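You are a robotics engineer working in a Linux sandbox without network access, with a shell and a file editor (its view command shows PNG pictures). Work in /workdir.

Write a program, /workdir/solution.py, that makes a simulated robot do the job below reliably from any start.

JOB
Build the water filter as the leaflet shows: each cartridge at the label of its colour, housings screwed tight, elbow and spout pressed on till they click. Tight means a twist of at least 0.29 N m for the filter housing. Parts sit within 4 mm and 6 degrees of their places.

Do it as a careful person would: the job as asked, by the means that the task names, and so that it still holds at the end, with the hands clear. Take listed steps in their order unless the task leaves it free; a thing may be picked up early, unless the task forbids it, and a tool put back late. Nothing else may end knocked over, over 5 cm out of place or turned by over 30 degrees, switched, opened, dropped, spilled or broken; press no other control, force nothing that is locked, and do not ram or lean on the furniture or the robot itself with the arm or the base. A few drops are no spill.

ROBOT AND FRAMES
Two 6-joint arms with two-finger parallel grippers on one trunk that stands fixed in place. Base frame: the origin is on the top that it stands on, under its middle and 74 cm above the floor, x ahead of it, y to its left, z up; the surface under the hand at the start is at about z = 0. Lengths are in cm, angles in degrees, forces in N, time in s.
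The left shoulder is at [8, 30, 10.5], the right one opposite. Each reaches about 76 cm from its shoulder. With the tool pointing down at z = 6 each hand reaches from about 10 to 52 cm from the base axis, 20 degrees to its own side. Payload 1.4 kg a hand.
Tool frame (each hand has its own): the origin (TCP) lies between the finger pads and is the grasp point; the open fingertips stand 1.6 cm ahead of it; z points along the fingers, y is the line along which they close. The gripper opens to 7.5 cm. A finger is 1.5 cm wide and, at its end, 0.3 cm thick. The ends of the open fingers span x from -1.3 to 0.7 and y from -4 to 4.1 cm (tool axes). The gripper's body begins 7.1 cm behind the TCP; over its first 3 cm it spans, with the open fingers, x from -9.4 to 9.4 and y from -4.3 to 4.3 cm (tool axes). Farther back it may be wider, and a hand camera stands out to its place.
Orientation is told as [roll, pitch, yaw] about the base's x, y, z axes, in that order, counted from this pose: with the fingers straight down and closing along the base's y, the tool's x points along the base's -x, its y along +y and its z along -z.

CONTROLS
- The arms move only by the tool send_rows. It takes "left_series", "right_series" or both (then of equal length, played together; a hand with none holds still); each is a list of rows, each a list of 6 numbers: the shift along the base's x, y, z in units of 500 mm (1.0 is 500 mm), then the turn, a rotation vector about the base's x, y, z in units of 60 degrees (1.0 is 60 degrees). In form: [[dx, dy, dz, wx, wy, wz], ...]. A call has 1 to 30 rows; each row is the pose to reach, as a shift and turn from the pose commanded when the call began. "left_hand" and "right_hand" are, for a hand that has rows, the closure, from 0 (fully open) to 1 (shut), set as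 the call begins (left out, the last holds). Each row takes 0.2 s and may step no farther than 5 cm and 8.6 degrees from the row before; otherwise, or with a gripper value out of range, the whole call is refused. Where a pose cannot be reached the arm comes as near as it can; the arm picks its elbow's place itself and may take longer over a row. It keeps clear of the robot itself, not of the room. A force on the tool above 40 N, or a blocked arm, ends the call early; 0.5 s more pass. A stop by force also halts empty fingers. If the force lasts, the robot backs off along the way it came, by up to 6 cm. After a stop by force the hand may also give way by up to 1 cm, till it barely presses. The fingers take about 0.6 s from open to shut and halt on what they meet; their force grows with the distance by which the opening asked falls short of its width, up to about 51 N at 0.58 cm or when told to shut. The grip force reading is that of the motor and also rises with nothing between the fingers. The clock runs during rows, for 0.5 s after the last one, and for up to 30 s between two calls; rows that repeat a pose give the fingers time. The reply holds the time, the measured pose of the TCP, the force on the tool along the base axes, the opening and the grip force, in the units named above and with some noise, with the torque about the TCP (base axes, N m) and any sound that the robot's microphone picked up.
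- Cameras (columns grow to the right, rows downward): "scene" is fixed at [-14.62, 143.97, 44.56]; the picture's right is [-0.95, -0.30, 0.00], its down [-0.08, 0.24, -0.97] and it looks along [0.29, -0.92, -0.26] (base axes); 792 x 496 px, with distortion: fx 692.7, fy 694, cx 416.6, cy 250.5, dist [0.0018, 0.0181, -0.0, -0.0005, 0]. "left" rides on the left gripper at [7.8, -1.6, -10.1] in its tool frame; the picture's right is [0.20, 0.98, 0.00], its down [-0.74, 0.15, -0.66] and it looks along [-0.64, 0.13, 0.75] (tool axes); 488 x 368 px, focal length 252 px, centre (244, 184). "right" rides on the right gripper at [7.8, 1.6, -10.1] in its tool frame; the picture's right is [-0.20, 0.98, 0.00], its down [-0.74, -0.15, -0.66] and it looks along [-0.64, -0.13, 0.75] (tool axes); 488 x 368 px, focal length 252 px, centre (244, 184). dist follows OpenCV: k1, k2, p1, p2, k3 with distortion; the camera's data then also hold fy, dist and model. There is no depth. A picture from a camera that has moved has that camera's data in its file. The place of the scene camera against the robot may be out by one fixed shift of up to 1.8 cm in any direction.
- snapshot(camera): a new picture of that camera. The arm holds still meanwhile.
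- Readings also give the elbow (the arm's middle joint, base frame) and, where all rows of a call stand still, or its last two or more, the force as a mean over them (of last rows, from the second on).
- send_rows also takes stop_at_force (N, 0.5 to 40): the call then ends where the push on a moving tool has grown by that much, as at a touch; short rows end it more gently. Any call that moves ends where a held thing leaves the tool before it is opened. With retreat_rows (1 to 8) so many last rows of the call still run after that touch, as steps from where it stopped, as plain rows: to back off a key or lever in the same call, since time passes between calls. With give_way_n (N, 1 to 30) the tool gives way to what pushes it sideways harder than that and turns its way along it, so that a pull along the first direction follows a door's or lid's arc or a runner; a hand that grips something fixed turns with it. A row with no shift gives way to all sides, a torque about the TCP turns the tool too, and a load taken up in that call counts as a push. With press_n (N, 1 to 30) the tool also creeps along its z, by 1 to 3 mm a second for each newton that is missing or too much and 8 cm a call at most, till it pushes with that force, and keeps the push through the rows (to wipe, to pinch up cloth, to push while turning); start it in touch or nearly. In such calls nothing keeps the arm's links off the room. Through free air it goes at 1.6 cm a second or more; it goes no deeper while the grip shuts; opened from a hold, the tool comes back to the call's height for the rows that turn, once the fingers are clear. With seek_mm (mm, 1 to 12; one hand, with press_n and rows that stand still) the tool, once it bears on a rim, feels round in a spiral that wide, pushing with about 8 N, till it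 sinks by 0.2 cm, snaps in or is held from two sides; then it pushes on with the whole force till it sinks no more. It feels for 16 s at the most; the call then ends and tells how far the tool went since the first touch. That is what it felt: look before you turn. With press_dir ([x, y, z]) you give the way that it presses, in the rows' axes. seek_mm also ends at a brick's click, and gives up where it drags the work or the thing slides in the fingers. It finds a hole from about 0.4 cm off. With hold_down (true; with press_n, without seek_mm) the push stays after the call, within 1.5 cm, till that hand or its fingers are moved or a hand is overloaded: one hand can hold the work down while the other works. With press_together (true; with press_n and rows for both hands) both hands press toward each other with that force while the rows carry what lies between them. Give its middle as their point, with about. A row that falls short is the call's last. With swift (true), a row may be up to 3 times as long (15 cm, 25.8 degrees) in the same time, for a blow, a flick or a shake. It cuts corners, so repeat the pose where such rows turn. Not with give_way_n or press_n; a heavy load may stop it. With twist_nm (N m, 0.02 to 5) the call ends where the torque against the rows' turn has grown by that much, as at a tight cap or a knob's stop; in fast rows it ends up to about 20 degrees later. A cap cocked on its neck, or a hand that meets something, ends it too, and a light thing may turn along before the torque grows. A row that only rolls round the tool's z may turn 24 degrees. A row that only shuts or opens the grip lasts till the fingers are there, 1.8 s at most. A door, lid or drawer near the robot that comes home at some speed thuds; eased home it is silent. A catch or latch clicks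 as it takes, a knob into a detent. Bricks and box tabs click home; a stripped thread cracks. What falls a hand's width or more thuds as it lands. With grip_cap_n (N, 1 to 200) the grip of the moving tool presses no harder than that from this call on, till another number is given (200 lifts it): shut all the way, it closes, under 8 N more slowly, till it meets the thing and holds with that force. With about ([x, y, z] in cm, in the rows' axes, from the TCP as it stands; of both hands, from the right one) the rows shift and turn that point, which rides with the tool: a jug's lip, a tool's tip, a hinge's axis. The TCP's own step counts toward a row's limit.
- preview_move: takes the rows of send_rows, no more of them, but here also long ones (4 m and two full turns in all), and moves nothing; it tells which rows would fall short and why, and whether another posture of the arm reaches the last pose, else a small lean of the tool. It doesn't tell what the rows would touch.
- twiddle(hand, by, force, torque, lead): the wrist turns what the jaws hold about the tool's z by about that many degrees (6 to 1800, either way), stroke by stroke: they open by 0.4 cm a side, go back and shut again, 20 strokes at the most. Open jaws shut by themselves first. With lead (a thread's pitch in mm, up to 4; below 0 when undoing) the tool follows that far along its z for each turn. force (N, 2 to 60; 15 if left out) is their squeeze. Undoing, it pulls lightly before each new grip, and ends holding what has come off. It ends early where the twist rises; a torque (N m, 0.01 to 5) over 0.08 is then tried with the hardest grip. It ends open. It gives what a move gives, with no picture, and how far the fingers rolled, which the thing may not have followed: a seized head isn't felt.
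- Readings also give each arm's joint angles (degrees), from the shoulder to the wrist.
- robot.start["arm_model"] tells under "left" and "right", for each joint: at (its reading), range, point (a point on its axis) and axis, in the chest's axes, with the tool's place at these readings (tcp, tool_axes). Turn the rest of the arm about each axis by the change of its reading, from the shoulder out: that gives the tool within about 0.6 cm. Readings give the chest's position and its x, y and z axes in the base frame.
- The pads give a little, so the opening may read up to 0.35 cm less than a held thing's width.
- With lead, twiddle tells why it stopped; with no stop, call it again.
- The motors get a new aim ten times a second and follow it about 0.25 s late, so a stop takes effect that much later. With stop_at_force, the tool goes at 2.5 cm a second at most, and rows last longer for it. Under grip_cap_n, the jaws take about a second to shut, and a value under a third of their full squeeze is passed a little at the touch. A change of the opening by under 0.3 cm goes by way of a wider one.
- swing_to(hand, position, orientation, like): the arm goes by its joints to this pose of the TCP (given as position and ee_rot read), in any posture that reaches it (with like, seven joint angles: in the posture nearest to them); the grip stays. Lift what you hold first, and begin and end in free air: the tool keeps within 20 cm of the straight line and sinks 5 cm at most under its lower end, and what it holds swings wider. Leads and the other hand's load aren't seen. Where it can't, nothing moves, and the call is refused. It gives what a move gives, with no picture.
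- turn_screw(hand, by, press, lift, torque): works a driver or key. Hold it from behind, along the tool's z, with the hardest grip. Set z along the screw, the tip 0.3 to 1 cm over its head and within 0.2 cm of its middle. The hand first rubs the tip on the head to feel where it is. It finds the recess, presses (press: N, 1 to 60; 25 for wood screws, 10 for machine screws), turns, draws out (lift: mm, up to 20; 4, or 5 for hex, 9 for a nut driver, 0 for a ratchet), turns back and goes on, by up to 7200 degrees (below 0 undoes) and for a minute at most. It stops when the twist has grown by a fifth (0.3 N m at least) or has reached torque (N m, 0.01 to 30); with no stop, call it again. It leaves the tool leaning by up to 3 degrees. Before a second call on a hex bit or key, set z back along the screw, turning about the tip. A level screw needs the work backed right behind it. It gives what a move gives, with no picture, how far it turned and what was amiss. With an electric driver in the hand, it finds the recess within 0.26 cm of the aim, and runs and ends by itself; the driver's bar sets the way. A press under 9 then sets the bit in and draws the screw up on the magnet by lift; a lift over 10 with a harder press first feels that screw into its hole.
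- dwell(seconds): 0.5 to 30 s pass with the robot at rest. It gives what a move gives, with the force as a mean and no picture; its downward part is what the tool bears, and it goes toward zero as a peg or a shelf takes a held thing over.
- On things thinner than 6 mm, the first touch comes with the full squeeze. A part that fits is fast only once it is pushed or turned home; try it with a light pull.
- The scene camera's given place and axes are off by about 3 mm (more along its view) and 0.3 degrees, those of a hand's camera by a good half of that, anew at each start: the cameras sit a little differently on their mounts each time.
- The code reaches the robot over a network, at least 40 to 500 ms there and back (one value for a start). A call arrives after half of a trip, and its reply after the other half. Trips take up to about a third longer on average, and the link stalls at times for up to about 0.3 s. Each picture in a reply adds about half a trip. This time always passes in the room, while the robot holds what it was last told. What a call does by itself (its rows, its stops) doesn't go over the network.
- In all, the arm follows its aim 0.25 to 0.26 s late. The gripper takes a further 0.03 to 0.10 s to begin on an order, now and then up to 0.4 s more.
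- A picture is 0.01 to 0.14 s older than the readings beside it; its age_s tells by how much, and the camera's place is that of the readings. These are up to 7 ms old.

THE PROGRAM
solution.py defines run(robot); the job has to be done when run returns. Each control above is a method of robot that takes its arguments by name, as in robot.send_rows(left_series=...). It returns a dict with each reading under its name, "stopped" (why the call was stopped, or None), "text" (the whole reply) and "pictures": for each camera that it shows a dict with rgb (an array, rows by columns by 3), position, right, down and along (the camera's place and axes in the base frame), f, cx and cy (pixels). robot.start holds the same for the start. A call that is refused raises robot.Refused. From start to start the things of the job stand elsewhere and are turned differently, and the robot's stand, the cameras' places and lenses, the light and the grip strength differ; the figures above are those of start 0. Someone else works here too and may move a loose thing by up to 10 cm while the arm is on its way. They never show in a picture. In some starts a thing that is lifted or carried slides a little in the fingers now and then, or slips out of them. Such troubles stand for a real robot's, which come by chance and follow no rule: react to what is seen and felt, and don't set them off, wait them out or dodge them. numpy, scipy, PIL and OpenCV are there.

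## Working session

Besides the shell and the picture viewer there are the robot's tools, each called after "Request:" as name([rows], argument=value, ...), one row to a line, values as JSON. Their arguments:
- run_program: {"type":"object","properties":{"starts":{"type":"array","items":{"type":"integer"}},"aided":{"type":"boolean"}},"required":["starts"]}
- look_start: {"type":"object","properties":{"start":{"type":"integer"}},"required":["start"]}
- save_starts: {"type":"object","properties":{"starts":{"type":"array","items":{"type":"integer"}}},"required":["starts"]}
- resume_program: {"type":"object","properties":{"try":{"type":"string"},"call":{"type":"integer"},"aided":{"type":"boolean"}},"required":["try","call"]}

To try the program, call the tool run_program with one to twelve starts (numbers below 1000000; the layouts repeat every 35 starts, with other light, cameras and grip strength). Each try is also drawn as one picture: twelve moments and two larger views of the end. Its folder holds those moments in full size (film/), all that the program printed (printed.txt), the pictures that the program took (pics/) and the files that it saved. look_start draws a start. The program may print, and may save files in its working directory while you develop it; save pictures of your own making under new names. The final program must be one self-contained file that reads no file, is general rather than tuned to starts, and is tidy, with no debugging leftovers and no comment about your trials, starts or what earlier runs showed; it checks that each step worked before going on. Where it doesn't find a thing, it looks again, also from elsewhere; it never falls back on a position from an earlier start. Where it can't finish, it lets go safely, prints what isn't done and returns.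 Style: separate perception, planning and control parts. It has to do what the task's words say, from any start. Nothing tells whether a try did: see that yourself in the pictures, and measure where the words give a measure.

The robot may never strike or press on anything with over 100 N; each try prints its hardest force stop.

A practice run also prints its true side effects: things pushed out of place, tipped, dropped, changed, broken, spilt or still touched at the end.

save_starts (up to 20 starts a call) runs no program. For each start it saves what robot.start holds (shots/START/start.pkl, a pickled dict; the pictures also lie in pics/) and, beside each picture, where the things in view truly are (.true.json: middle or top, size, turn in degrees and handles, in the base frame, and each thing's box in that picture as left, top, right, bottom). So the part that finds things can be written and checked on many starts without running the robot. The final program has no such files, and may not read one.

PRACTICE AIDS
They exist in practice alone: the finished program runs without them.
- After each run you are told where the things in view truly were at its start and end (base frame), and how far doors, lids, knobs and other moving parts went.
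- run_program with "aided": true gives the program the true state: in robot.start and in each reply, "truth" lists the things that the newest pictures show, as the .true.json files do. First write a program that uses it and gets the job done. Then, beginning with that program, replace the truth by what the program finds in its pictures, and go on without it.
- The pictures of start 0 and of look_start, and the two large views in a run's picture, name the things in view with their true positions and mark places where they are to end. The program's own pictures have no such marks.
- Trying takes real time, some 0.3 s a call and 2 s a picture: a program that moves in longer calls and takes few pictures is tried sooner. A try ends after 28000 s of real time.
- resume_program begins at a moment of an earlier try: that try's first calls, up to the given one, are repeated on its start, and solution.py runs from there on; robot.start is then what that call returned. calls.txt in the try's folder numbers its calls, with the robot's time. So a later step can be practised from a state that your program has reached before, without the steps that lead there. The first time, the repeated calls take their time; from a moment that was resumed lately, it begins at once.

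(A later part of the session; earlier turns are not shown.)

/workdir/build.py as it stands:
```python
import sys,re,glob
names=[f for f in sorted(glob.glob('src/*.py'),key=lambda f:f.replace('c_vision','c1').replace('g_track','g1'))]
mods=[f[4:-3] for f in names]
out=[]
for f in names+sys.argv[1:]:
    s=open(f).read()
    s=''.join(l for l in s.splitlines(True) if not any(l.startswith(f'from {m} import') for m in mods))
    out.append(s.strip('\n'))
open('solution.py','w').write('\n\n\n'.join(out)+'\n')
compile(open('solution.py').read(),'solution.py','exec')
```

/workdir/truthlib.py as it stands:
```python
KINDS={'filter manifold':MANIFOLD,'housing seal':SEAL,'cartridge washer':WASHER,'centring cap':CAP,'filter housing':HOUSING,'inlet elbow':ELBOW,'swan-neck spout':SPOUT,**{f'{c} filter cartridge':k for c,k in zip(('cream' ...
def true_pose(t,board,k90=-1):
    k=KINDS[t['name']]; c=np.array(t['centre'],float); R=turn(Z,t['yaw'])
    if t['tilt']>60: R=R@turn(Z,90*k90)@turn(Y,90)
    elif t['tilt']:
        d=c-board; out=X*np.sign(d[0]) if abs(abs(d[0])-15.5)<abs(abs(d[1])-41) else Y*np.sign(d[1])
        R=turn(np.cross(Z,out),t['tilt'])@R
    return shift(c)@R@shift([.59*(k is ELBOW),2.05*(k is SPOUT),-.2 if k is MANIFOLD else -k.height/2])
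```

```bash
cd /workdir; cat src/j_task.py
```

```text
from i_control import *
# ======================================================================================
# The job
# ======================================================================================

SQUEEZE = {SEAL: 5, WASHER: 15, CAP: 20, HOUSING: 200, ELBOW: 200, SPOUT: 200, **dict.fromkeys(CARTRIDGES, 30)}
TWIST = 0.62  # N m as read: the 0.29 that count as tight, the joints' friction and a margin
MOST_SETBACKS = 25


class Builder:
    def __init__(self, robot):
        chest, models = np.array(robot.start["chest position"]), robot.start["arm_model"]
        self.arms = [Arm(side, chest + [*models[side]["point"][0][:2], models[side]["point"][1][2]]) for side in SIDES]
        self.world = World(self.arms)
        self.planner = Planner(self.world)
        self.driver = Driver(robot, self.arms)
        self.parked_views = []
        self.move = None

    def build(self):
        """Work through the leaflet. After a setback, put things straight and go on from how they then stand."""
        world, setbacks = self.world, 0
        self.begin()
        for _ in range(8 * len(world.steps)):
            if not world.open_steps():
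                break
            try:
                self.free_hands()
                self.advance(world.open_steps())
            except Setback as setback:
                setbacks += 1
                if self.move:
                    self.planner.shun(self.move)
                print(f"Trying again: {setback}.")
                if setbacks > MOST_SETBACKS:
                    raise

    def advance(self, steps):
        world = self.world
        if world.lost_at is not None or {MANIFOLD, *(step.kind for step in steps)} & set(world.missing()):
            self.search()
            if steps != world.open_steps():
                return
        if any(step.part for step in steps):
            self.screw(next(step for step in steps if step.part))
            return
        self.move = world.manifold and self.planner.next_move(steps)
        if not self.move:
            self.search()
            raise Setback(f"no way is found to mount the {steps[0].kind.name}")
        view = self.pick(self.move)
        if self.move.step:
            self.mount(self.move, view)
        else:
            self.put_down(self.move, self.move.target)

    # ---- Getting about ----

    def go(self, arm, joints, opening=None):
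        way = self.planner.route(arm, joints, max(arm.opening, opening or 0))
        self.driver.travel(arm, way, opening, 0.8 if self.world.load(arm) else 1.0)

    def park(self, but=None):
        for arm in self.arms:
            if arm is not but and joint_distance(arm.joints, PARKED) > 5:
                self.go(arm, PARKED)

    def draw_back(self, arm, distance):
        """Back out along the fingers, as far as the arm can."""
        way = arm.reach(arm.pose @ shift(-Z * np.linspace(0.1, distance, 10)[:, None]))
        self.driver.travel(arm, arm.within(way[:max(1, leading(arm.slack(way) > -6))], 1.2), pace=0.5)

    def grips(self, arm, kind, grasp):
        return max(grasp.width * kind.squeezed - 0.7, 0.3) < arm.opening < grasp.width + 0.6

    def free_hands(self):
        """Put back what a hand still holds, and get an empty hand clear of what it has reached for."""
        move = self.move
        if not move:
            return
        arm, thing = move.arm, move.thing
        if thing.host is arm and self.grips(arm, thing.kind, move.grasp):
            self.put_down(move, move.source)
            return
        if thing.host is arm:
            self.world.lose(thing)
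        self.move = None
        self.driver.stay(arm, move.grasp.opening)
        self.draw_back(arm, move.grasp.standoff)

    def finish(self):
        """Leave the hands empty and clear, and tell what isn't done."""
        for action in (self.free_hands, self.free_hands, self.park):
            try:
                action()
            except Setback as setback:
                print(f"While getting clear: {setback}.")
        undone = [f"{step.kind.name} at {step.place}" for step in self.world.steps if not step.done]
        print(f"Not done: {', '.join(undone)}." if undone else "The filter is built.")

    # ---- Looking ----

    def view(self, arm=None):
        return self.world.view(self.driver.picture(arm.side if arm else "scene"), arm)

    def nearest_arms(self, point):
        return sorted(self.arms, key=lambda arm: norm(arm.base - point))

    def tour(self, arms, count, focus=None, earlier=()):
        views, blinkers = [], [view for view in self.parked_views if view.arm in arms]
        for arm, stops in self.planner.lookouts(blinkers, count, focus, earlier).items():
            self.park(but=arm)
            for joints in stops:
                self.go(arm, joints, 0.3)
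                views.append(self.view(arm))
        return views

    def begin(self):
        """Find the board, the arms' errors and all things."""
        world = self.world
        world.board = find_board(self.view())
        for arm in self.arms:
            calibrate_mount(View(self.driver.picture(arm.side), arm))
            self.go(arm, PARKED)
            self.driver.stay(arm, 0.3)
        self.parked_views = [self.view(arm) for arm in self.arms]
        views = self.tour(self.arms, 7)
        calibrate_on_board(world, views)
        world.casts = colour_casts(world, views)
        take_stock(world, views)
        self.search(views)
        world.as_laid_out = False

    def search(self, views=()):
        """Look for what is missing: round the place where it was lost, then everywhere."""
        world, focus, views = self.world, self.world.lost_at, list(views)
        rounds = [(self.arms, 4, None), (self.arms, 4, None)]
        if focus is not None:
            near, far = self.nearest_arms(focus)
            rounds = [([near], 3, focus), ([far], 3, focus)] + rounds
        for arms, count, centre in rounds:
            if views and not world.missing():
                break
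            if world.glimpsed_at is not None:
                views += self.tour([self.nearest_arms(world.glimpsed_at)[0]], 2, world.glimpsed_at)
                take_stock(world, views)
            if not views or world.missing():
                views += self.tour(arms, count, centre, views)
                take_stock(world, views)
        world.uncharted, world.lost_at, world.glimpsed_at = [], None, None

    # ---- Taking and putting ----

    def pick(self, move):
        """Take a thing and lift it. Gives the view of it in the fingers."""
        thing, arm, grasp, driver = move.thing, move.arm, move.grasp, self.driver
        hold = inverse(thing.pose) @ move.source
        self.park(but=arm)
        self.go(arm, self.planner.lead_in(arm, move.source @ grasp.pose, grasp), grasp.opening)
        for backs in ([grasp.standoff - 0.7], [0.7, 0.0]):
            if not sight(self.world, self.view(arm), thing):
                self.world.lose(thing)
                raise Setback(f"the {thing.kind.name} isn't where it was")
            if norm(place_of(thing.pose @ hold - move.source)) > 1.5:
                raise Setback(f"the {thing.kind.name} has moved")
            for back in backs:
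                driver.settle(arm, thing.pose @ hold @ grasp.pose @ shift(-Z * back), 0.12 + 0.25 * back)
        move.source = thing.pose @ hold
        driver.grip(arm, SQUEEZE[thing.kind])
        if not self.grips(arm, thing.kind, grasp):
            raise Setback(f"the fingers have missed the {thing.kind.name}")
        seat = inverse(arm.pose) @ move.source
        thing.host, thing.seat = arm, shift(-Y * place_of(seat @ grasp.pose)) @ seat
        lift = np.clip(move.step.entry + 1 - self.off_seat(move)[2], 0.5, LIFT) if self.over_seat(move) else LIFT
        driver.glide(arm, shift(Z * lift) @ arm.pose, pace=0.3)
        return self.look_at_load(move)

    def off_seat(self, move):
        """Where a part is, counted from its seat."""
        return place_of(inverse(self.world.manifold.pose @ move.step.seat) @ move.thing.pose)

    def over_seat(self, move):
        return move.step is not None and norm(self.off_seat(move)[:2]) < 3

    def look_at_load(self, move):
        if not self.grips(move.arm, move.thing.kind, move.grasp):
            raise Setback(f"the {move.thing.kind.name} has slipped out")
        view = self.view(move.arm)
        sight_held(self.world, view, move.thing)
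        return view

    def let_go(self, move):
        """Open the fingers and back out. Gives the view of the thing that was left."""
        self.driver.stay(move.arm, move.grasp.opening)
        pose = move.thing.pose
        move.thing.rest_on(self.world.landmark(move.thing.kind, pose), pose)
        self.draw_back(move.arm, move.grasp.standoff)
        self.move = None
        return self.view(move.arm)

    def put_down(self, move, pose):
        thing, arm = move.thing, move.arm
        self.go(arm, arm.within(arm.reach(shift(Z * LIFT) @ pose @ inverse(thing.seat))))
        self.look_at_load(move)
        self.driver.press(arm, shift(-Z * 0.1) @ pose @ inverse(thing.seat))
        if not sight(self.world, self.let_go(move), thing):
            self.world.lose(thing)

    def mount(self, move, view):
        """Bring the part in the fingers into its seat, let go, and see that it sits there."""
        thing, arm, step, world, driver = move.thing, move.arm, move.step, self.world, self.driver
        seat = inverse(world.manifold.pose) @ move.target
        seat[:3, 3] = place_of(step.seat)

        def tool_at(height, aside=(0, 0)):
            return world.manifold.pose @ shift([*aside, height]) @ seat @ inverse(thing.seat)

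        def look():
            return sight_assembly(world, self.look_at_load(move))

        def approach():
            for share in (0.32, 0.6):
                self.go(arm, self.planner.vantage(view, tool_at(step.entry + HOVER), share))
                if look():
                    break
            else:
                world.lost_at = world.manifold.middle
                raise Setback("the manifold isn't where it was")
            if norm(place_of(tool_at(step.entry + HOVER) - arm.pose)) > 2:
                self.go(arm, driver.line(arm, tool_at(step.entry + HOVER))[-1])
                look()

        driver.sounds.clear()
        for count in (7, 16, 30):
            if not (thing.kind in RINGS and self.over_seat(move)):
                approach()
            for above in (0.9, 0.35):
                driver.settle(arm, tool_at(step.entry + above), 0.15, place_of(thing.seat))
                look()
            sight_line = place_of(inverse(world.manifold.pose @ step.seat) @ arm.pose @ arm.mount)
            if any(self.slide_on(move, tool_at, aside) for aside in trial_offsets(sight_line)[:count]):
                break
        else:
            raise Setback(f"the {thing.kind.name} doesn't go on")
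        inspect(world, self.let_go(move), thing, step)
        if not step.part:
            raise Setback(f"the {thing.kind.name} doesn't sit right")

    def slide_on(self, move, tool_at, aside):
        """Lower the part till it is home, and tell whether that worked. If it catches, lift it clear again."""
        thing, arm, step, driver = move.thing, move.arm, move.step, self.driver
        ring = thing.kind in RINGS

        def sinks_to(level):
            if self.off_seat(move)[2] > level + 0.25:
                driver.press(arm, tool_at(level, aside))
                if ring:
                    self.look_at_load(move)
            tipped = ring and angle_between(axis_of(thing.pose), axis_of(self.world.manifold.pose)) > 6
            return self.off_seat(move)[2] < level + 0.42 and not tipped

        if any(aside):
            driver.settle(arm, tool_at(step.entry + 0.3, aside), 0.13, place_of(thing.seat), 2)
        if not self.grips(arm, thing.kind, move.grasp):
            raise Setback(f"the {thing.kind.name} has slipped out")
        driver.press(arm, tool_at(step.entry - 0.3, aside))
        if sinks_to(step.entry - 0.9) and sinks_to(1.2):
            driver.press(arm, tool_at(move.grasp.drop or -0.25, aside))
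            if ring or thing.kind.round and self.off_seat(move)[2] < 0.42:
                return True
            if not thing.kind.round and self.off_seat(move)[2] < 0.75 and self.click_on(move, tool_at, aside):
                return True
        rise = max(0.6, step.entry + 0.6 + 0.5 * ring - self.off_seat(move)[2])
        driver.glide(arm, shift(Z * rise) @ arm.pose, pace=0.3)
        self.look_at_load(move)
        return False

    def click_on(self, move, tool_at, aside):
        """Press ever harder till the part clicks. Tells whether it has."""
        arm, step, driver = move.arm, move.step, self.driver
        for depth in (0.8, 1.6, 2.6, 3.6, 4.6):
            if not driver.heard("snap", "click"):
                driver.press(arm, tool_at(-depth, aside), 25)
        step.clicked = driver.heard("snap", "click")
        driver.follow(arm, driver.line(arm, shift(Z * 0.05) @ arm.pose))
        return step.clicked

    # ---- Screwing ----

    def screw(self, step):
        """Turn a housing that stands on its thread, stroke by stroke, till it is tight."""
        housing, driver = step.part, self.driver
        arm, grasp, first, last, door = self.planner.strokes(housing)
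        wide, turned = grasp.width + 1.3, 0.0

        def tool_at(angle):
            return housing.pose @ turn(Z, angle) @ grasp.pose

        def angle_now():
            middle = (first + last) / 2
            return middle + heading((inverse(tool_at(middle) @ inverse(grasp.pose)) @ arm.pose @ inverse(grasp.pose))[:, 0])

        def arc(angles):
            return arm.reach(housing.pose @ turn(Z, angles) @ inverse(housing.pose) @ arm.pose)

        self.park(but=arm)
        self.go(arm, arm.reach(tool_at(door) @ shift(-4 * Z)), wide)
        inspect(self.world, self.view(arm), housing, step)
        if not step.part:
            raise Setback("the housing doesn't stand on its thread")
        self.move = Move(housing, arm, grasp, housing.pose, housing.pose, 0.0)
        driver.glide(arm, tool_at(door))
        while not step.tight:
            if turned > 8 * 360:
                raise Setback("the housing doesn't get tight")
            driver.travel(arm, arm.reach(tool_at(np.linspace(angle_now(), first, 20))))
            driver.settle(arm, tool_at(first), 0.25)
            driver.grip(arm, SQUEEZE[HOUSING])
            if not self.grips(arm, HOUSING, grasp):
                raise Setback("the fingers have missed the housing")
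            share = np.linspace(0, 1, int((first - last) / (7 if turned < 600 else 4.5)) + 2)[1:]
            sinking = shift(-Z * (np.minimum(3 * share, 0.4) + share * THREAD_PITCH * (first - last) / 360)[:, None])
            if driver.wind(arm, arm.reach(sinking @ arm.tool(arc(share * (last - first)))), twist_nm=0.4):
                for _ in range(7):
                    driver.wind(arm, arc([-1, -2, -2, -2]))
                    step.tight = driver.torque(arm) @ axis_of(housing.pose) > TWIST
                    if step.tight:
                        break
            turned += first - angle_now()
            housing.seat[2, 3] = max(TIGHT_FOOT, housing.seat[2, 3] - THREAD_PITCH * (first - angle_now()) / 360)
            driver.follow(arm, driver.line(arm, shift(Z * 0.02) @ arm.pose), wide)
        driver.travel(arm, arm.reach(tool_at(np.linspace(angle_now(), door, 20))))
        self.draw_back(arm, 4)
        self.move = None
        inspect(self.world, self.view(arm), housing, step)


def run(robot):
    builder = Builder(robot)
    try:
        builder.build()
    except Setback as setback:
        print(f"Giving up: {setback}.")
    builder.finish()
```

```bash
cd /workdir; python build.py truthlib.py hook.py; cat hook.py; cat summ
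```

```text
import pickle, time, traceback, os, resource
T0 = time.time(); WALL = 75; MOST_SETBACKS = 9
np.set_printoptions(precision=2, suppress=True, linewidth=200)
LOG = open('log.txt', 'w')
def log(*a):
    print(*a, file=LOG, flush=True)

class Tap:
    def __init__(self, robot, n=0):
        self._r = robot; self.start = robot.start; self.Refused = robot.Refused; self.n = n
        self.truth = robot.start.get('truth', []); self.alltruth = list(self.truth)
        self.f = open('replies.pkl', 'wb'); pickle.dump(('start', {}, robot.start), self.f)
    def __getattr__(self, name):
        def call(**k):
            self.n += 1
            if time.time() - T0 > 60 * WALL: log('WALL LIMIT'); raise KeyboardInterrupt
            try: r = getattr(self._r, name)(**k)
            except self.Refused as e:
                log(f'#{self.n} REFUSED', name, e); pickle.dump((name, k, str(e)), self.f); raise
            rr = dict(r)
            if r.get('pictures'):
                rr['pictures'] = {c: {**p, 'rgb': cv2.imencode('.png', p['rgb'], [cv2.IMWRITE_PNG_COMPRESSION, 1])[1]} for c, p in r['pictures'].items()}
                self.truth = r.get('truth', []); self.alltruth += self.truth
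            pickle.dump((name, k, rr), self.f); self.f.flush()
            if name != 'snapshot':
                s = k.get('hand') or ('left' if 'left_series' in k else 'right')
                extra = [l for l in r['text'].split('\n') if not l.startswith(('time', 'left_', 'right_', 'chest', 'left joints', 'right joints'))]
                log(f"#{self.n} t{r['time']:.0f} {name[:4]} {s[0]} n{len(k.get(s+'_series',[]))}", {a: b for a, b in k.items() if 'series' not in a} or '',
                    r[s+'_position'], 'F', r[s+'_ft_force'], 'T', r[s+'_ft_torque'], 'w', r[s+'_width'], r[s+'_gripper_force'], ' | '.join(extra))
            else: log(f'#{self.n} snap', k['camera'])
            return r
        return call

def true_of(truth, kind, near):
    T = [t for t in truth if KINDS.get(t['name']) is kind]
    return min(T, key=lambda t: norm(np.array(t['centre']) - near)) if T else None

OVER = []
def overlay(view, fit, tag, crop=90):
    im = cv2.resize(view.rgb.clip(0, 255).astype(np.uint8), None, fx=2, fy=2, interpolation=cv2.INTER_CUBIC) if not hasattr(view, 'im') else view.im
    if fit.traces:
        v, t = fit.traces[0]; ok = (np.abs(t.gaps(v, fit.pose)) < 1) & (t.strengths > .3)
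        for u, o in zip(view.project(carry(fit.pose, t.points)), ok):
            cv2.circle(im, (int(round(u[0] * 2 + .5)), int(round(u[1] * 2 + .5))), 1, (0, 255, 0) if o else (255, 0, 255), -1)
    view.im = im
    os.makedirs('ov', exist_ok=True)
    cv2.imwrite(f'ov/{TAP.n:04d}.jpg', im[::-1, ::-1, ::-1])

_refit = refit
def refit(world, view, thing, pose, *a, **k):
    fit = _refit(world, view, thing, pose, *a, **k)
    mid = place_of(fit.pose @ shift([-.59 * (thing.kind is ELBOW), -2.05 * (thing.kind is SPOUT), .2 if thing.kind is MANIFOLD else thing.kind.height / 2]))
    t = true_of(TAP.truth, thing.kind, mid)
    log(f'   fit {thing.kind.name} sup {fit.support:.2f} n {fit.count:.0f} moved', place_of(fit.pose - pose), f'turn {norm(turn_of(fit.pose @ inverse(pose))):.1f} tilt {angle_between(axis_of(fit.pose), Z):.1f} at', mid,
        *(['err', mid - t['centre'], 'ttilt', t['tilt'], 'tyaw', t['yaw'], t.get('foot_top_z')] if t else []))
    overlay(view, fit, thing.kind.name)
    return fit

_sits = sits_in
def sits_in(world, pose, step):
    r = _sits(world, pose, step)
    log('   SITS', step.kind.name, r, step_of(inverse(world.manifold.pose @ step.seat) @ pose))
    return r
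_print = print
def print(*a, **k):
    if 'file' not in k: _print('PRINT', *a, file=LOG, flush=True)
    else: _print(*a, **k)

KIND_LIST = [BOARD, EASEL, MANIFOLD, SEAL, WASHER, CAP, HOUSING, ELBOW, SPOUT, *CARTRIDGES]
class Pk(pickle.Pickler):
    def persistent_id(self, o):
        if isinstance(o, Kind): return ('k', o.name)
        if isinstance(o, Tap): return ('c', 'TAP')
        if isinstance(o, type) and globals().get(o.__name__) is o and o.__name__ not in ('Rotation', 'Counter'): return ('c', o.__name__)
class Un(pickle.Unpickler):
    def persistent_load(self, p):
        return globals()[p[1]] if p[0] == 'c' else next(k for k in KIND_LIST if k.name == p[1])

class Dev(Builder):
    def advance(self, steps):
        log(f'=== ADVANCE {steps[0].kind.name} {len(steps)} call {TAP.n} cpu {time.process_time():.0f}')
        for v in self.parked_views: v.rgb = np.zeros(v.rgb.shape[:2] + (0,))
        Pk(open(f'state_{TAP.n}.pkl', 'wb')).dump(self)
        log(f'   mem {resource.getrusage(0).ru_maxrss // 1024} MB wall {(time.time() - T0) / 60:.0f}')
        if STOP and STOP(self, steps): raise KeyboardInterrupt
        Builder.advance(self, steps)
    def pick(self, m):
        log(f'MOVE {m.thing.kind.name} {m.arm.side} tilt {np.degrees(np.arctan2(-m.grasp.pose[2,0],-m.grasp.pose[2,2])):.0f} cost {m.cost:.1f}', m.thing.middle, '->', place_of(m.target), m.step and m.step.place)
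        return Builder.pick(self, m)
    def slide_on(self, m, tool_at, aside):
        rel = lambda: step_of(inverse(self.world.manifold.pose @ m.step.seat) @ m.thing.pose)[:3]
        log('  rel before', rel(), aside); r = Builder.slide_on(self, m, tool_at, aside); log('  SLIDE', m.thing.kind.name, r, rel())
        return r
    def begin(self):
        if not self.world.board: Builder.begin(self)

def true_stock(W, views):
    if not W.easel: W.easel = Thing(EASEL, W.board, shift([19, 0, 0]))
    for t in TAP.alltruth[::-1]:
        k = KINDS.get(t['name'])
        if k in W.missing():
            p = true_pose(t, place_of(W.board.pose))
            if all(norm(place_of(p - o.pose)) > 1.5 for o in W.things if o.kind is k):
                W.things.append(Thing(k, W.landmark(k, p))); log('  true', t)
                if k is MANIFOLD: W.manifold = W.things[-1]
    chart(W, views, [W.manifold] + W.loose()); W.uncharted = []; W.lost_at = None
    log('missing', [k.name for k in W.missing()])

STOP = None; STATE = None
def run(robot):
    global TAP
    TAP = Tap(robot, int(STATE.split('_')[-1][:-4]) if STATE else 0)
    B = Un(open(STATE, 'rb')).load() if STATE else Dev(TAP)
    if STATE: B.driver.read(robot.start)
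    try:
        try: B.build()
        except Setback as e: print('Giving up', e)
        B.finish()
    except KeyboardInterrupt: pass
    except Exception:
        log(traceback.format_exc()); _print(traceback.format_exc()[-300:])
    log(f'END cpu {time.process_time():.0f}')
#!/bin/bash
for d in runs/$1_start*; do echo "== $d $(grep -c snap $d/log.txt) pics; $(tail -1 $d/log.txt) $(grep 'mem' $d/log.txt | tail -1) | misses: $(grep 'SLIDE.*False' $d/log.txt | awk '{print $2}' | sort | uniq -c | tr -s ' \n' ' ')"; grep -n "PRINT\|WALL\|Error" $d/log.txt | cut -c1-150 | sed 's/PRINT //; s/Trying again: //' | awk -F: '{k=$0; sub(/^[0-9]+:/,"",k); if(k==p){printf ",%s",$1} else {printf "%s   %s @%s",(p?"\n":""),k,$1}; p=k} END{print ""}'; done
```

Request:
run_program(starts=[0,2,4,5,8,13,14,16,17,22,25,30], aided=true)

```text
start 0: the program ran to its end; ended at 1344 s after 832 calls; force stops 0; side effects: none; picture: runs/018_start0/film.png
truly, at the start (base frame, cm): filter manifold middle [33.5, 16.0, 4.1], turned -90.0 degrees; housing seal middle [25.5, 39.5, 1.7], turned -90.0 degrees; cartridge washer middle [45.0, 23.5, 1.6], turned -90.0 degrees; cream filter cartridge middle [32.8, 55.4, 4.7], turned 103.0 degrees; centring cap middle [12.3, 20.2, 0.9], turned 179.0 degrees; housing seal middle [35.0, 39.5, 1.7], turned -90.0 degrees; cartridge washer middle [45.0, 16.0, 1.6], turned -90.0 degrees; black filter cartridge middle [41.7, 63.4, 1.9], turned 0.0 degrees; centring cap middle [29.3, -21.7, 1.6], turned 90.0 degrees; housing seal middle [44.5, 39.5, 1.7], turned -90.0 degrees; cartridge washer middle [45.0, 8.5, 1.6], turned -90.0 degrees; orange filter cartridge middle [25.7, 56.6, 4.7], turned -173.0 degrees; centring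 cap middle [49.6, -9.5, 1.6], turned 101.0 degrees; filter housing middle [17.3, -8.6, 6.1], turned -75.0 degrees; filter housing middle [30.6, -7.7, 6.4], turned 26.0 degrees; filter housing middle [46.7, -18.2, 6.4], turned -147.0 degrees
truly, at the end (base frame, cm): filter manifold middle [33.5, 16.0, 4.1], turned -90.0 degrees; housing seal middle [33.5, 16.0, 4.1], turned -142.0 degrees; cream filter cartridge middle [33.5, 24.4, 10.1], turned 43.0 degrees; centring cap middle [33.5, 16.1, 14.4], turned -142.0 degrees; housing seal middle [33.5, 24.4, 4.1], turned -123.0 degrees; black filter cartridge middle [33.5, 16.1, 10.2], turned 79.0 degrees; centring cap middle [33.5, 24.5, 14.3], turned 161.0 degrees; housing seal middle [33.5, 7.6, 4.1], turned 159.0 degrees; orange filter cartridge middle [33.5, 7.7, 10.2], turned 85.0 degrees; centring cap middle [33.4, 7.7, 14.4], turned 175.0 degrees; filter housing middle [33.5, 16.0, 10.1], turned -4.0 degrees; filter housing middle [33.5, 24.4, 10.1], turned 4.0 degrees; filter housing middle [33.5, 7.6, 10.1], turned -113.0 degrees; inlet elbow middle [33.5, 30.9, 5.9], turned -89.0 degrees; swan-neck spout middle [31.4, 1.7, 10.6], turned -89.0 degrees

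start 2: the program ran to its end; ended at 1304 s after 700 calls; force stops 0; side effects: none; picture: runs/018_start2/film.png
truly, at the start (base frame, cm): filter manifold middle [24.5, 15.1, 4.1], turned 117.0 degrees; housing seal middle [25.5, 39.5, 1.7], turned -90.0 degrees; cartridge washer middle [45.0, 23.5, 1.6], turned -90.0 degrees; cream filter cartridge middle [23.4, 62.0, 1.9], turned 0.0 degrees; centring cap middle [25.6, -8.1, 1.6], turned 144.0 degrees; housing seal middle [35.0, 39.5, 1.7], turned -90.0 degrees; cartridge washer middle [45.0, 16.0, 1.6], turned -90.0 degrees; black filter cartridge middle [44.8, 55.9, 4.7], turned -109.0 degrees; centring cap middle [23.4, -21.2, 1.6], turned 128.0 degrees; housing seal middle [44.5, 39.5, 1.7], turned -90.0 degrees; cartridge washer middle [45.0, 8.5, 1.6], turned -90.0 degrees; orange filter cartridge middle [27.8, 51.7, 4.7], turned 73.0 degrees; centring cap middle [42.6, -22.7, 1.6], turned -16.0 degrees; filter housing middle [11.9, -10.7, 5.7], turned -175.0 degrees; filter housing middle [34.2, -10.8, 6.4], turned 14.0 degrees; filter housing middle [44.5, -14.0, 6.4], turned -90.0 degrees
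truly, at the end (base frame, cm): filter manifold middle [24.5, 15.2, 4.1], turned 117.0 degrees; housing seal middle [24.5, 15.2, 4.1], turned -143.0 degrees; cream filter cartridge middle [28.3, 7.7, 10.1], turned 46.0 degrees; centring cap middle [24.4, 15.2, 14.4], turned 163.0 degrees; housing seal middle [28.3, 7.7, 4.1], turned -154.0 degrees; black filter cartridge middle [24.4, 15.2, 10.2], turned 172.0 degrees; centring cap middle [28.3, 7.7, 14.3], turned 104.0 degrees; housing seal middle [20.7, 22.7, 4.1], turned -62.0 degrees; orange filter cartridge middle [20.6, 22.7, 10.2], turned 11.0 degrees; centring cap middle [20.6, 22.7, 14.4], turned 35.0 degrees; filter housing middle [24.5, 15.2, 10.1], turned -126.0 degrees; filter housing middle [28.3, 7.7, 10.1], turned 7.0 degrees; filter housing middle [20.7, 22.7, 10.1], turned -27.0 degrees; swan-neck spout middle [19.9, 28.5, 10.6], turned 107.0 degrees

start 4: the program ran to its end; ended at 1119 s after 666 calls; force stops 0; side effects: none; picture: runs/018_start4/film.png
truly, at the start (base frame, cm): filter manifold middle [24.0, 18.8, 4.1], turned -90.0 degrees; housing seal middle [20.5, 39.5, 1.7], turned -90.0 degrees; cartridge washer middle [40.0, 23.5, 1.6], turned -90.0 degrees; cream filter cartridge middle [25.8, 53.0, 4.7], turned -172.0 degrees; centring cap middle [27.8, -2.6, 1.6], turned -167.0 degrees; housing seal middle [30.0, 39.5, 1.7], turned -90.0 degrees; cartridge washer middle [40.0, 16.0, 1.6], turned -90.0 degrees; black filter cartridge middle [33.3, 59.6, 4.0], turned -4.0 degrees; centring cap middle [39.6, -21.2, 1.6], turned -168.0 degrees; housing seal middle [39.5, 39.5, 1.7], turned -90.0 degrees; cartridge washer middle [40.0, 8.5, 1.6], turned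 -90.0 degrees; orange filter cartridge middle [11.1, 40.1, 4.0], turned 68.0 degrees; centring cap middle [16.4, -5.0, 1.6], turned 91.0 degrees; filter housing middle [17.6, -19.6, 6.4], turned -170.0 degrees; filter housing middle [28.7, -17.1, 6.4], turned -24.0 degrees; filter housing middle [54.9, -13.6, 2.8], turned 91.0 degrees
truly, at the end (base frame, cm): filter manifold middle [24.0, 18.9, 4.1], turned -90.0 degrees; housing seal middle [24.0, 10.4, 4.1], turned -166.0 degrees; cream filter cartridge middle [24.0, 27.3, 10.1], turned 131.0 degrees; centring cap middle [24.0, 27.2, 14.3], turned -128.0 degrees; housing seal middle [24.1, 27.3, 4.1], turned -107.0 degrees; black filter cartridge middle [24.0, 18.9, 10.2], turned -90.0 degrees; centring cap middle [24.0, 10.5, 14.4], turned -147.0 degrees; housing seal middle [24.1, 18.8, 4.1], turned -139.0 degrees; orange filter cartridge middle [24.0, 10.5, 10.2], turned 14.0 degrees; centring cap middle [24.0, 18.8, 14.4], turned 124.0 degrees; filter housing middle [24.0, 18.9, 10.1], turned -146.0 degrees; filter housing middle [24.1, 27.3, 10.1], turned 31.0 degrees; filter housing middle [24.0, 10.5, 10.1], turned 71.0 degrees; inlet elbow middle [24.1, 33.7, 5.9], turned -91.0 degrees; swan-neck spout middle [21.9, 4.6, 10.6], turned -91.0 degrees

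start 5: the program ran to its end; ended at 1535 s after 858 calls; force stops 0; side effects: none; picture: runs/018_start5/film.png
truly, at the start (base frame, cm): filter manifold middle [21.9, 15.6, 4.1], turned 104.0 degrees; housing seal middle [20.5, 39.5, 1.7], turned -90.0 degrees; cartridge washer middle [40.0, 23.5, 1.6], turned -90.0 degrees; cream filter cartridge middle [28.1, 53.1, 4.7], turned -147.0 degrees; centring cap middle [19.3, -5.5, 1.6], turned -90.0 degrees; housing seal middle [30.0, 39.5, 1.7], turned -90.0 degrees; cartridge washer middle [40.0, 16.0, 1.6], turned -90.0 degrees; black filter cartridge middle [51.1, 48.5, 1.9], turned 91.0 degrees; centring cap middle [35.6, -23.8, 1.6], turned -170.0 degrees; housing seal middle [39.5, 39.5, 1.7], turned -90.0 degrees; cartridge washer middle [40.0, 8.5, 1.6], turned -90.0 degrees; orange filter cartridge middle [20.8, 56.1, 4.7], turned -105.0 degrees; centring cap middle [42.7, -12.1, 1.6], turned -20.0 degrees; filter housing middle [11.0, -8.3, 5.7], turned 165.0 degrees; filter housing middle [25.0, -19.5, 6.4], turned 134.0 degrees; filter housing middle [30.0, -7.8, 6.4], turned 72.0 degrees
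truly, at the end (base frame, cm): filter manifold middle [21.6, 15.7, 4.1], turned 105.0 degrees; housing seal middle [19.4, 23.8, 4.1], turned -86.0 degrees; cream filter cartridge middle [23.7, 7.6, 10.1], turned 125.0 degrees; centring cap middle [19.3, 23.9, 14.4], turned 26.0 degrees; housing seal middle [21.6, 15.8, 4.1], turned -150.0 degrees; black filter cartridge middle [21.6, 15.7, 10.2], turned -128.0 degrees; centring cap middle [21.5, 15.6, 14.4], turned -144.0 degrees; housing seal middle [23.8, 7.6, 4.1], turned -150.0 degrees; orange filter cartridge middle [19.4, 23.8, 10.2], turned 145.0 degrees; centring cap middle [23.7, 7.6, 14.3], turned -19.0 degrees; filter housing middle [19.4, 23.8, 10.1], turned -120.0 degrees; filter housing middle [21.6, 15.7, 10.1], turned 161.0 degrees; filter housing middle [23.8, 7.6, 10.1], turned 93.0 degrees; swan-neck spout middle [19.9, 29.8, 10.6], turned 98.0 degrees

start 8: the program ran to its end; ended at 1264 s after 686 calls; force stops 0; side effects: none; picture: runs/018_start8/film.png
truly, at the start (base frame, cm): filter manifold middle [33.5, 16.0, 4.1], turned -90.0 degrees; housing seal middle [25.5, 39.5, 1.7], turned -90.0 degrees; cartridge washer middle [45.0, 23.5, 1.6], turned -90.0 degrees; cream filter cartridge middle [41.0, 48.3, 4.7], turned -46.0 degrees; centring cap middle [22.7, 11.5, 1.6], turned -44.0 degrees; housing seal middle [35.0, 39.5, 1.7], turned -90.0 degrees; cartridge washer middle [45.0, 16.0, 1.6], turned -90.0 degrees; black filter cartridge middle [55.8, 41.1, 4.0], turned 74.0 degrees; centring cap middle [6.9, -9.8, 0.9], turned 121.0 degrees; housing seal middle [44.5, 39.5, 1.7], turned -90.0 degrees; cartridge washer middle [45.0, 8.5, 1.6], turned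 -90.0 degrees; orange filter cartridge middle [28.3, 63.5, 4.0], turned 87.0 degrees; centring cap middle [50.1, -20.7, 1.6], turned 170.0 degrees; filter housing middle [21.1, -7.3, 6.4], turned 107.0 degrees; filter housing middle [33.9, -20.0, 6.4], turned 70.0 degrees; filter housing middle [49.8, -12.9, 6.4], turned -124.0 degrees
truly, at the end (base frame, cm): filter manifold middle [33.5, 16.0, 4.1], turned -90.0 degrees; housing seal middle [33.5, 24.4, 4.1], turned -141.0 degrees; cream filter cartridge middle [33.5, 24.4, 10.1], turned -80.0 degrees; centring cap middle [33.4, 24.5, 14.3], turned -3.0 degrees; housing seal middle [33.5, 16.0, 4.1], turned -104.0 degrees; black filter cartridge middle [33.4, 16.0, 10.2], turned 68.0 degrees; centring cap middle [33.4, 16.0, 14.4], turned -164.0 degrees; housing seal middle [33.5, 7.7, 4.1], turned -132.0 degrees; orange filter cartridge middle [33.4, 7.6, 10.2], turned -6.0 degrees; centring cap middle [33.5, 7.6, 14.4], turned 139.0 degrees; filter housing middle [33.5, 24.4, 10.1], turned 171.0 degrees; filter housing middle [33.5, 16.0, 10.1], turned 107.0 degrees; filter housing middle [33.5, 7.6, 10.1], turned -96.0 degrees; inlet elbow middle [33.5, 30.9, 5.9], turned -90.0 degrees; swan-neck spout middle [31.4, 1.8, 10.6], turned -91.0 degrees

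start 13: the program ran to its end; ended at 1565 s after 687 calls; force stops 0; side effects: purifier spout is still touched; picture: runs/018_start13/film.png
truly, at the start (base frame, cm): filter manifold middle [16.0, 6.9, 4.1], turned -96.0 degrees; housing seal middle [20.5, 29.5, 1.7], turned -90.0 degrees; cartridge washer middle [40.0, 13.5, 1.6], turned -90.0 degrees; cream filter cartridge middle [37.2, 45.1, 4.7], turned 90.0 degrees; centring cap middle [20.1, -19.6, 1.6], turned -78.0 degrees; housing seal middle [30.0, 29.5, 1.7], turned -90.0 degrees; cartridge washer middle [40.0, 6.0, 1.6], turned -90.0 degrees; black filter cartridge middle [43.7, 40.4, 4.7], turned -25.0 degrees; centring cap middle [39.4, -18.7, 1.6], turned 120.0 degrees; housing seal middle [39.5, 29.5, 1.7], turned -90.0 degrees; cartridge washer middle [40.0, -1.5, 1.6], turned -90.0 degrees; centring cap middle [33.7, -33.3, 1.6], turned -105.0 degrees; filter housing middle [25.3, -33.0, 6.4], turned 47.0 degrees; filter housing middle [30.0, -24.0, 6.4], turned -90.0 degrees; filter housing middle [33.4, -7.1, 6.4], turned -168.0 degrees; inlet elbow middle [42.3, 22.7, 2.4], turned 92.0 degrees
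truly, at the end (base frame, cm): filter manifold middle [15.6, 6.8, 4.0], turned -96.0 degrees; housing seal middle [14.7, -1.5, 3.9], turned 145.0 degrees; cream filter cartridge middle [15.8, 15.2, 10.0], turned 21.0 degrees; centring cap middle [15.3, 15.1, 14.2], turned -47.0 degrees; housing seal middle [15.6, 6.8, 4.0], turned -85.0 degrees; black filter cartridge middle [15.0, 6.8, 10.0], turned -98.0 degrees; centring cap middle [14.5, 6.8, 14.2], turned -152.0 degrees; housing seal middle [16.4, 15.1, 4.1], turned -73.0 degrees; orange filter cartridge middle [14.2, -1.6, 9.9], turned 72.0 degrees; centring cap middle [13.7, -1.6, 14.1], turned -112.0 degrees; filter housing middle [14.2, -1.6, 9.9], turned 152.0 degrees; filter housing middle [15.0, 6.8, 10.0], turned -11.0 degrees; filter housing middle [15.9, 15.2, 10.0], turned -173.0 degrees; inlet elbow middle [16.9, 21.6, 5.9], turned -96.0 degrees; swan-neck spout middle [8.5, -3.6, 7.3], turned -85.0 degrees; grey drying board middle [30.5, 6.0, 0.7], turned -90.0 degrees

start 14: the program ran to its end; ended at 1112 s after 661 calls; force stops 0; side effects: none; picture: runs/018_start14/film.png
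truly, at the start (base frame, cm): filter manifold middle [33.5, 6.0, 4.1], turned -90.0 degrees; housing seal middle [25.5, 29.5, 1.7], turned -90.0 degrees; cartridge washer middle [45.0, 13.5, 1.6], turned -90.0 degrees; cream filter cartridge middle [25.2, 41.3, 4.7], turned -118.0 degrees; centring cap middle [40.1, -31.4, 1.6], turned 129.0 degrees; housing seal middle [35.0, 29.5, 1.7], turned -90.0 degrees; cartridge washer middle [45.0, 6.0, 1.6], turned -90.0 degrees; black filter cartridge middle [50.0, 52.5, 1.9], turned -6.0 degrees; centring cap middle [14.0, -7.1, 0.9], turned 67.0 degrees; housing seal middle [44.5, 29.5, 1.7], turned -90.0 degrees; cartridge washer middle [45.0, -1.5, 1.6], turned -90.0 degrees; orange filter cartridge middle [13.1, 23.4, 4.0], turned -160.0 degrees; centring cap middle [24.6, -1.3, 1.6], turned 93.0 degrees; filter housing middle [23.5, -21.0, 6.4], turned 127.0 degrees; filter housing middle [33.8, -19.4, 6.4], turned 88.0 degrees; filter housing middle [46.4, -17.2, 6.4], turned 51.0 degrees
truly, at the end (base frame, cm): filter manifold middle [33.5, 6.0, 4.1], turned -90.0 degrees; housing seal middle [33.5, 14.4, 4.1], turned -114.0 degrees; cream filter cartridge middle [33.5, 14.4, 10.1], turned 178.0 degrees; centring cap middle [33.4, 6.1, 14.4], turned 176.0 degrees; housing seal middle [33.5, 6.0, 4.1], turned -138.0 degrees; black filter cartridge middle [33.4, 6.0, 10.2], turned 44.0 degrees; centring cap middle [33.5, 14.4, 14.3], turned 110.0 degrees; housing seal middle [33.5, -2.4, 4.1], turned -53.0 degrees; orange filter cartridge middle [33.4, -2.4, 10.2], turned 106.0 degrees; centring cap middle [33.5, -2.4, 14.4], turned 68.0 degrees; filter housing middle [33.5, 14.4, 10.1], turned 166.0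 degrees; filter housing middle [33.5, 6.0, 10.1], turned 111.0 degrees; filter housing middle [33.5, -2.4, 10.1], turned 79.0 degrees; inlet elbow middle [33.5, 20.9, 5.9], turned -88.0 degrees; swan-neck spout middle [31.4, -8.3, 10.6], turned -90.0 degrees

start 16: the program ran to its end; ended at 414 s after 279 calls; force stops 0; side effects: purifier resin is still touched; picture: runs/018_start16/film.png
truly, at the start (base frame, cm): filter manifold middle [28.5, 6.0, 4.1], turned -90.0 degrees; housing seal middle [20.5, 29.5, 1.7], turned -90.0 degrees; cartridge washer middle [40.0, 13.5, 1.6], turned -90.0 degrees; cream filter cartridge middle [26.1, 38.1, 4.7], turned -31.0 degrees; centring cap middle [12.5, 3.9, 0.9], turned 142.0 degrees; housing seal middle [30.0, 29.5, 1.7], turned -90.0 degrees; cartridge washer middle [40.0, 6.0, 1.6], turned -90.0 degrees; black filter cartridge middle [41.5, 37.3, 4.7], turned -118.0 degrees; centring cap middle [17.7, 14.8, 1.6], turned -25.0 degrees; housing seal middle [39.5, 29.5, 1.7], turned -90.0 degrees; cartridge washer middle [40.0, -1.5, 1.6], turned -90.0 degrees; orange filter cartridge middle [13.2, 35.9, 4.4], turned -83.0 degrees; centring cap middle [40.9, -25.1, 1.6], turned 174.0 degrees; filter housing middle [11.4, -18.3, 5.7], turned -21.0 degrees; filter housing middle [30.1, -16.8, 6.4], turned 91.0 degrees; filter housing middle [32.2, -33.3, 6.4], turned -67.0 degrees
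truly, at the end (base frame, cm): filter manifold middle [28.5, 6.0, 4.1], turned -90.0 degrees; housing seal middle [28.5, 6.0, 4.2], turned -170.0 degrees; cream filter cartridge middle [28.4, 14.4, 10.2], turned -80.0 degrees; centring cap middle [12.5, 3.9, 0.9], turned 142.0 degrees; black filter cartridge middle [28.5, 6.0, 10.2], turned -180.0 degrees; centring cap middle [17.7, 14.8, 1.6], turned -25.0 degrees; housing seal middle [28.5, -2.4, 4.2], turned -174.0 degrees; cartridge washer middle [28.5, -2.4, 5.9], turned -65.0 degrees; orange filter cartridge middle [12.6, 35.0, 4.3], turned -70.0 degrees; centring cap middle [40.9, -25.1, 1.6], turned 174.0 degrees; filter housing middle [11.4, -18.3, 5.7], turned -21.0 degrees; filter housing middle [30.1, -16.8, 6.4], turned 91.0 degrees; filter housing middle [32.2, -33.3, 6.4], turned -67.0 degrees; inlet elbow middle [40.5, 21.0, 2.4], turned -90.0 degrees; swan-neck spout middle [40.0, -8.5, 7.1], turned -90.0 degrees; grey drying board middle [30.5, 6.0, 0.7], turned -90.0 degrees

start 17: the program ran to its end; ended at 1249 s after 734 calls; force stops 0; side effects: none; picture: runs/018_start17/film.png
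truly, at the start (base frame, cm): filter manifold middle [33.5, -14.0, 4.1], turned -90.0 degrees; housing seal middle [25.5, 9.5, 1.7], turned -90.0 degrees; cartridge washer middle [45.0, -6.5, 1.6], turned -90.0 degrees; cream filter cartridge middle [25.8, 22.0, 4.7], turned 169.0 degrees; centring cap middle [37.1, -52.7, 1.6], turned 88.0 degrees; housing seal middle [35.0, 9.5, 1.7], turned -90.0 degrees; cartridge washer middle [45.0, -14.0, 1.6], turned -90.0 degrees; black filter cartridge middle [36.2, 25.2, 4.7], turned -62.0 degrees; centring cap middle [12.8, -18.3, 0.9], turned -29.0 degrees; housing seal middle [44.5, 9.5, 1.7], turned -90.0 degrees; cartridge washer middle [45.0, -21.5, 1.6], turned -90.0 degrees; orange filter cartridge middle [12.2, -2.1, 4.0], turned -6.0 degrees; centring cap middle [45.0, -40.3, 1.6], turned -145.0 degrees; filter housing middle [13.7, -48.3, 5.7], turned -116.0 degrees; filter housing middle [33.5, -44.2, 6.4], turned -114.0 degrees; filter housing middle [45.0, -48.1, 6.4], turned 94.0 degrees
truly, at the end (base frame, cm): filter manifold middle [33.5, -14.0, 4.1], turned -90.0 degrees; housing seal middle [33.5, -5.6, 4.1], turned -64.0 degrees; cream filter cartridge middle [33.5, -5.6, 10.1], turned 125.0 degrees; centring cap middle [33.4, -22.5, 14.4], turned -150.0 degrees; housing seal middle [33.5, -14.0, 4.1], turned 120.0 degrees; black filter cartridge middle [33.5, -14.0, 10.2], turned -117.0 degrees; centring cap middle [33.4, -5.6, 14.3], turned -17.0 degrees; housing seal middle [33.4, -22.5, 4.1], turned -104.0 degrees; orange filter cartridge middle [33.4, -22.4, 10.2], turned -61.0 degrees; centring cap middle [33.5, -14.0, 14.4], turned -171.0 degrees; filter housing middle [33.5, -22.4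, 10.1], turned -22.0 degrees; filter housing middle [33.5, -5.6, 10.1], turned -45.0 degrees; filter housing middle [33.5, -14.0, 10.1], turned 149.0 degrees; inlet elbow middle [33.5, 0.8, 5.9], turned -89.0 degrees; swan-neck spout middle [31.4, -28.3, 10.6], turned -91.0 degrees

start 22: the program ran to its end; ended at 1697 s after 975 calls; force stops 0; side effects: none; picture: runs/018_start22/film.png
truly, at the start (base frame, cm): filter manifold middle [25.1, 16.3, 4.1], turned 85.0 degrees; housing seal middle [25.5, 39.5, 1.7], turned -90.0 degrees; cartridge washer middle [45.0, 23.5, 1.6], turned -90.0 degrees; cream filter cartridge middle [36.8, 54.8, 4.7], turned 41.0 degrees; centring cap middle [27.4, -5.9, 1.6], turned -23.0 degrees; housing seal middle [35.0, 39.5, 1.7], turned -90.0 degrees; cartridge washer middle [45.0, 16.0, 1.6], turned -90.0 degrees; black filter cartridge middle [40.5, 48.1, 4.7], turned 96.0 degrees; centring cap middle [11.5, -0.3, 0.9], turned -3.0 degrees; housing seal middle [44.5, 39.5, 1.7], turned -90.0 degrees; cartridge washer middle [45.0, 8.5, 1.6], turned -90.0 degrees; orange filter cartridge middle [16.1, 39.0, 4.0], turned 173.0 degrees; centring cap middle [47.8, -5.8, 1.6], turned -128.0 degrees; filter housing middle [27.2, -20.8, 6.4], turned 21.0 degrees; filter housing middle [37.2, -13.8, 6.4], turned -176.0 degrees; filter housing middle [46.6, -18.6, 6.4], turned -37.0 degrees
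truly, at the end (base frame, cm): filter manifold middle [25.1, 16.4, 4.1], turned 85.0 degrees; cream filter cartridge middle [24.4, 8.1, 10.1], turned -53.0 degrees; centring cap middle [24.4, 8.1, 14.3], turned -16.0 degrees; housing seal middle [25.8, 24.8, 4.1], turned -104.0 degrees; black filter cartridge middle [25.1, 16.4, 10.2], turned 38.0 degrees; centring cap middle [25.0, 16.4, 14.4], turned 32.0 degrees; housing seal middle [25.1, 16.5, 4.1], turned -142.0 degrees; orange filter cartridge middle [25.8, 24.9, 10.2], turned 73.0 degrees; centring cap middle [25.8, 24.8, 14.4], turned -120.0 degrees; filter housing middle [25.1, 16.4, 10.1], turned 43.0 degrees; filter housing middle [24.4, 8.1, 10.1], turned -176.0 degrees; filter housing middle [25.8, 24.8, 10.1], turned 16.0 degrees; inlet elbow middle [23.9, 1.6, 5.9], turned 84.0 degrees; swan-neck spout middle [28.4, 30.5, 10.6], turned 85.0 degrees

start 25: the program ran to its end; ended at 1301 s after 792 calls; force stops 0; side effects: none; picture: runs/018_start25/film.png
truly, at the start (base frame, cm): filter manifold middle [33.5, 16.0, 4.1], turned -90.0 degrees; housing seal middle [25.5, 39.5, 1.7], turned -90.0 degrees; cartridge washer middle [45.0, 23.5, 1.6], turned -90.0 degrees; cream filter cartridge middle [39.7, 54.8, 4.7], turned -164.0 degrees; centring cap middle [8.8, 8.8, 0.9], turned 139.0 degrees; housing seal middle [35.0, 39.5, 1.7], turned -90.0 degrees; cartridge washer middle [45.0, 16.0, 1.6], turned -90.0 degrees; black filter cartridge middle [47.1, 63.3, 1.9], turned -2.0 degrees; centring cap middle [49.0, -22.8, 1.6], turned 66.0 degrees; housing seal middle [44.5, 39.5, 1.7], turned -90.0 degrees; cartridge washer middle [45.0, 8.5, 1.6], turned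 -90.0 degrees; orange filter cartridge middle [14.7, 49.6, 1.9], turned 85.0 degrees; centring cap middle [48.3, -5.8, 1.6], turned -54.0 degrees; filter housing middle [29.5, -22.2, 6.4], turned -124.0 degrees; filter housing middle [31.6, -11.4, 6.4], turned -147.0 degrees; filter housing middle [41.4, -21.5, 6.4], turned 9.0 degrees
truly, at the end (base frame, cm): filter manifold middle [33.5, 16.0, 4.1], turned -90.0 degrees; housing seal middle [33.6, 24.4, 4.1], turned -145.0 degrees; cream filter cartridge middle [33.5, 24.4, 10.1], turned 150.0 degrees; centring cap middle [33.5, 24.4, 14.3], turned 168.0 degrees; housing seal middle [33.5, 16.1, 4.1], turned -131.0 degrees; black filter cartridge middle [33.5, 16.0, 10.2], turned -70.0 degrees; centring cap middle [33.5, 7.6, 14.4], turned 172.0 degrees; housing seal middle [33.5, 7.6, 4.1], turned -79.0 degrees; orange filter cartridge middle [33.5, 7.6, 10.2], turned 64.0 degrees; centring cap middle [33.5, 16.1, 14.4], turned -94.0 degrees; filter housing middle [33.5, 16.0, 10.1], turned -114.0 degrees; filter housing middle [33.5, 24.4, 10.1], turned -115.0 degrees; filter housing middle [33.5, 7.6, 10.1], turned 56.0 degrees; swan-neck spout middle [31.4, 1.7, 10.6], turned -88.0 degrees

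start 30: the program ran to its end; ended at 1268 s after 824 calls; force stops 0; side effects: none; picture: runs/018_start30/film.png
truly, at the start (base frame, cm): filter manifold middle [30.2, 17.4, 4.1], turned -93.0 degrees; housing seal middle [25.5, 39.5, 1.7], turned -90.0 degrees; cartridge washer middle [45.0, 23.5, 1.6], turned -90.0 degrees; cream filter cartridge middle [37.0, 51.7, 4.7], turned 131.0 degrees; centring cap middle [13.7, 4.6, 0.9], turned -3.0 degrees; housing seal middle [35.0, 39.5, 1.7], turned -90.0 degrees; cartridge washer middle [45.0, 16.0, 1.6], turned -90.0 degrees; black filter cartridge middle [57.1, 42.9, 4.0], turned -178.0 degrees; centring cap middle [48.9, -19.2, 1.6], turned 131.0 degrees; housing seal middle [44.5, 39.5, 1.7], turned -90.0 degrees; cartridge washer middle [45.0, 8.5, 1.6], turned -90.0 degrees; centring cap middle [12.9, -6.0, 0.9], turned 130.0 degrees; filter housing middle [13.8, -15.0, 2.8], turned -99.0 degrees; filter housing middle [39.1, -19.1, 6.4], turned 169.0 degrees; filter housing middle [44.0, -8.8, 6.4], turned 95.0 degrees; inlet elbow middle [50.1, 26.4, 2.4], turned 175.0 degrees
truly, at the end (base frame, cm): filter manifold middle [30.2, 17.4, 4.1], turned -93.0 degrees; housing seal middle [29.7, 9.1, 4.1], turned -136.0 degrees; cream filter cartridge middle [30.6, 25.8, 10.1], turned 82.0 degrees; centring cap middle [30.6, 25.8, 14.3], turned 67.0 degrees; housing seal middle [30.2, 17.4, 4.1], turned -133.0 degrees; black filter cartridge middle [30.2, 17.5, 10.2], turned 134.0 degrees; centring cap middle [29.7, 9.0, 14.4], turned 110.0 degrees; housing seal middle [30.7, 25.9, 4.1], turned -113.0 degrees; orange filter cartridge middle [29.7, 9.1, 10.2], turned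 -178.0 degrees; centring cap middle [30.2, 17.5, 14.4], turned 176.0 degrees; filter housing middle [29.7, 9.1, 10.1], turned -144.0 degrees; filter housing middle [30.2, 17.4, 10.1], turned -151.0 degrees; filter housing middle [30.7, 25.8, 10.1], turned 153.0 degrees; inlet elbow middle [31.1, 32.3, 5.9], turned -93.0 degrees; swan-neck spout middle [27.3, 3.3, 10.6], turned -93.0 degrees
```

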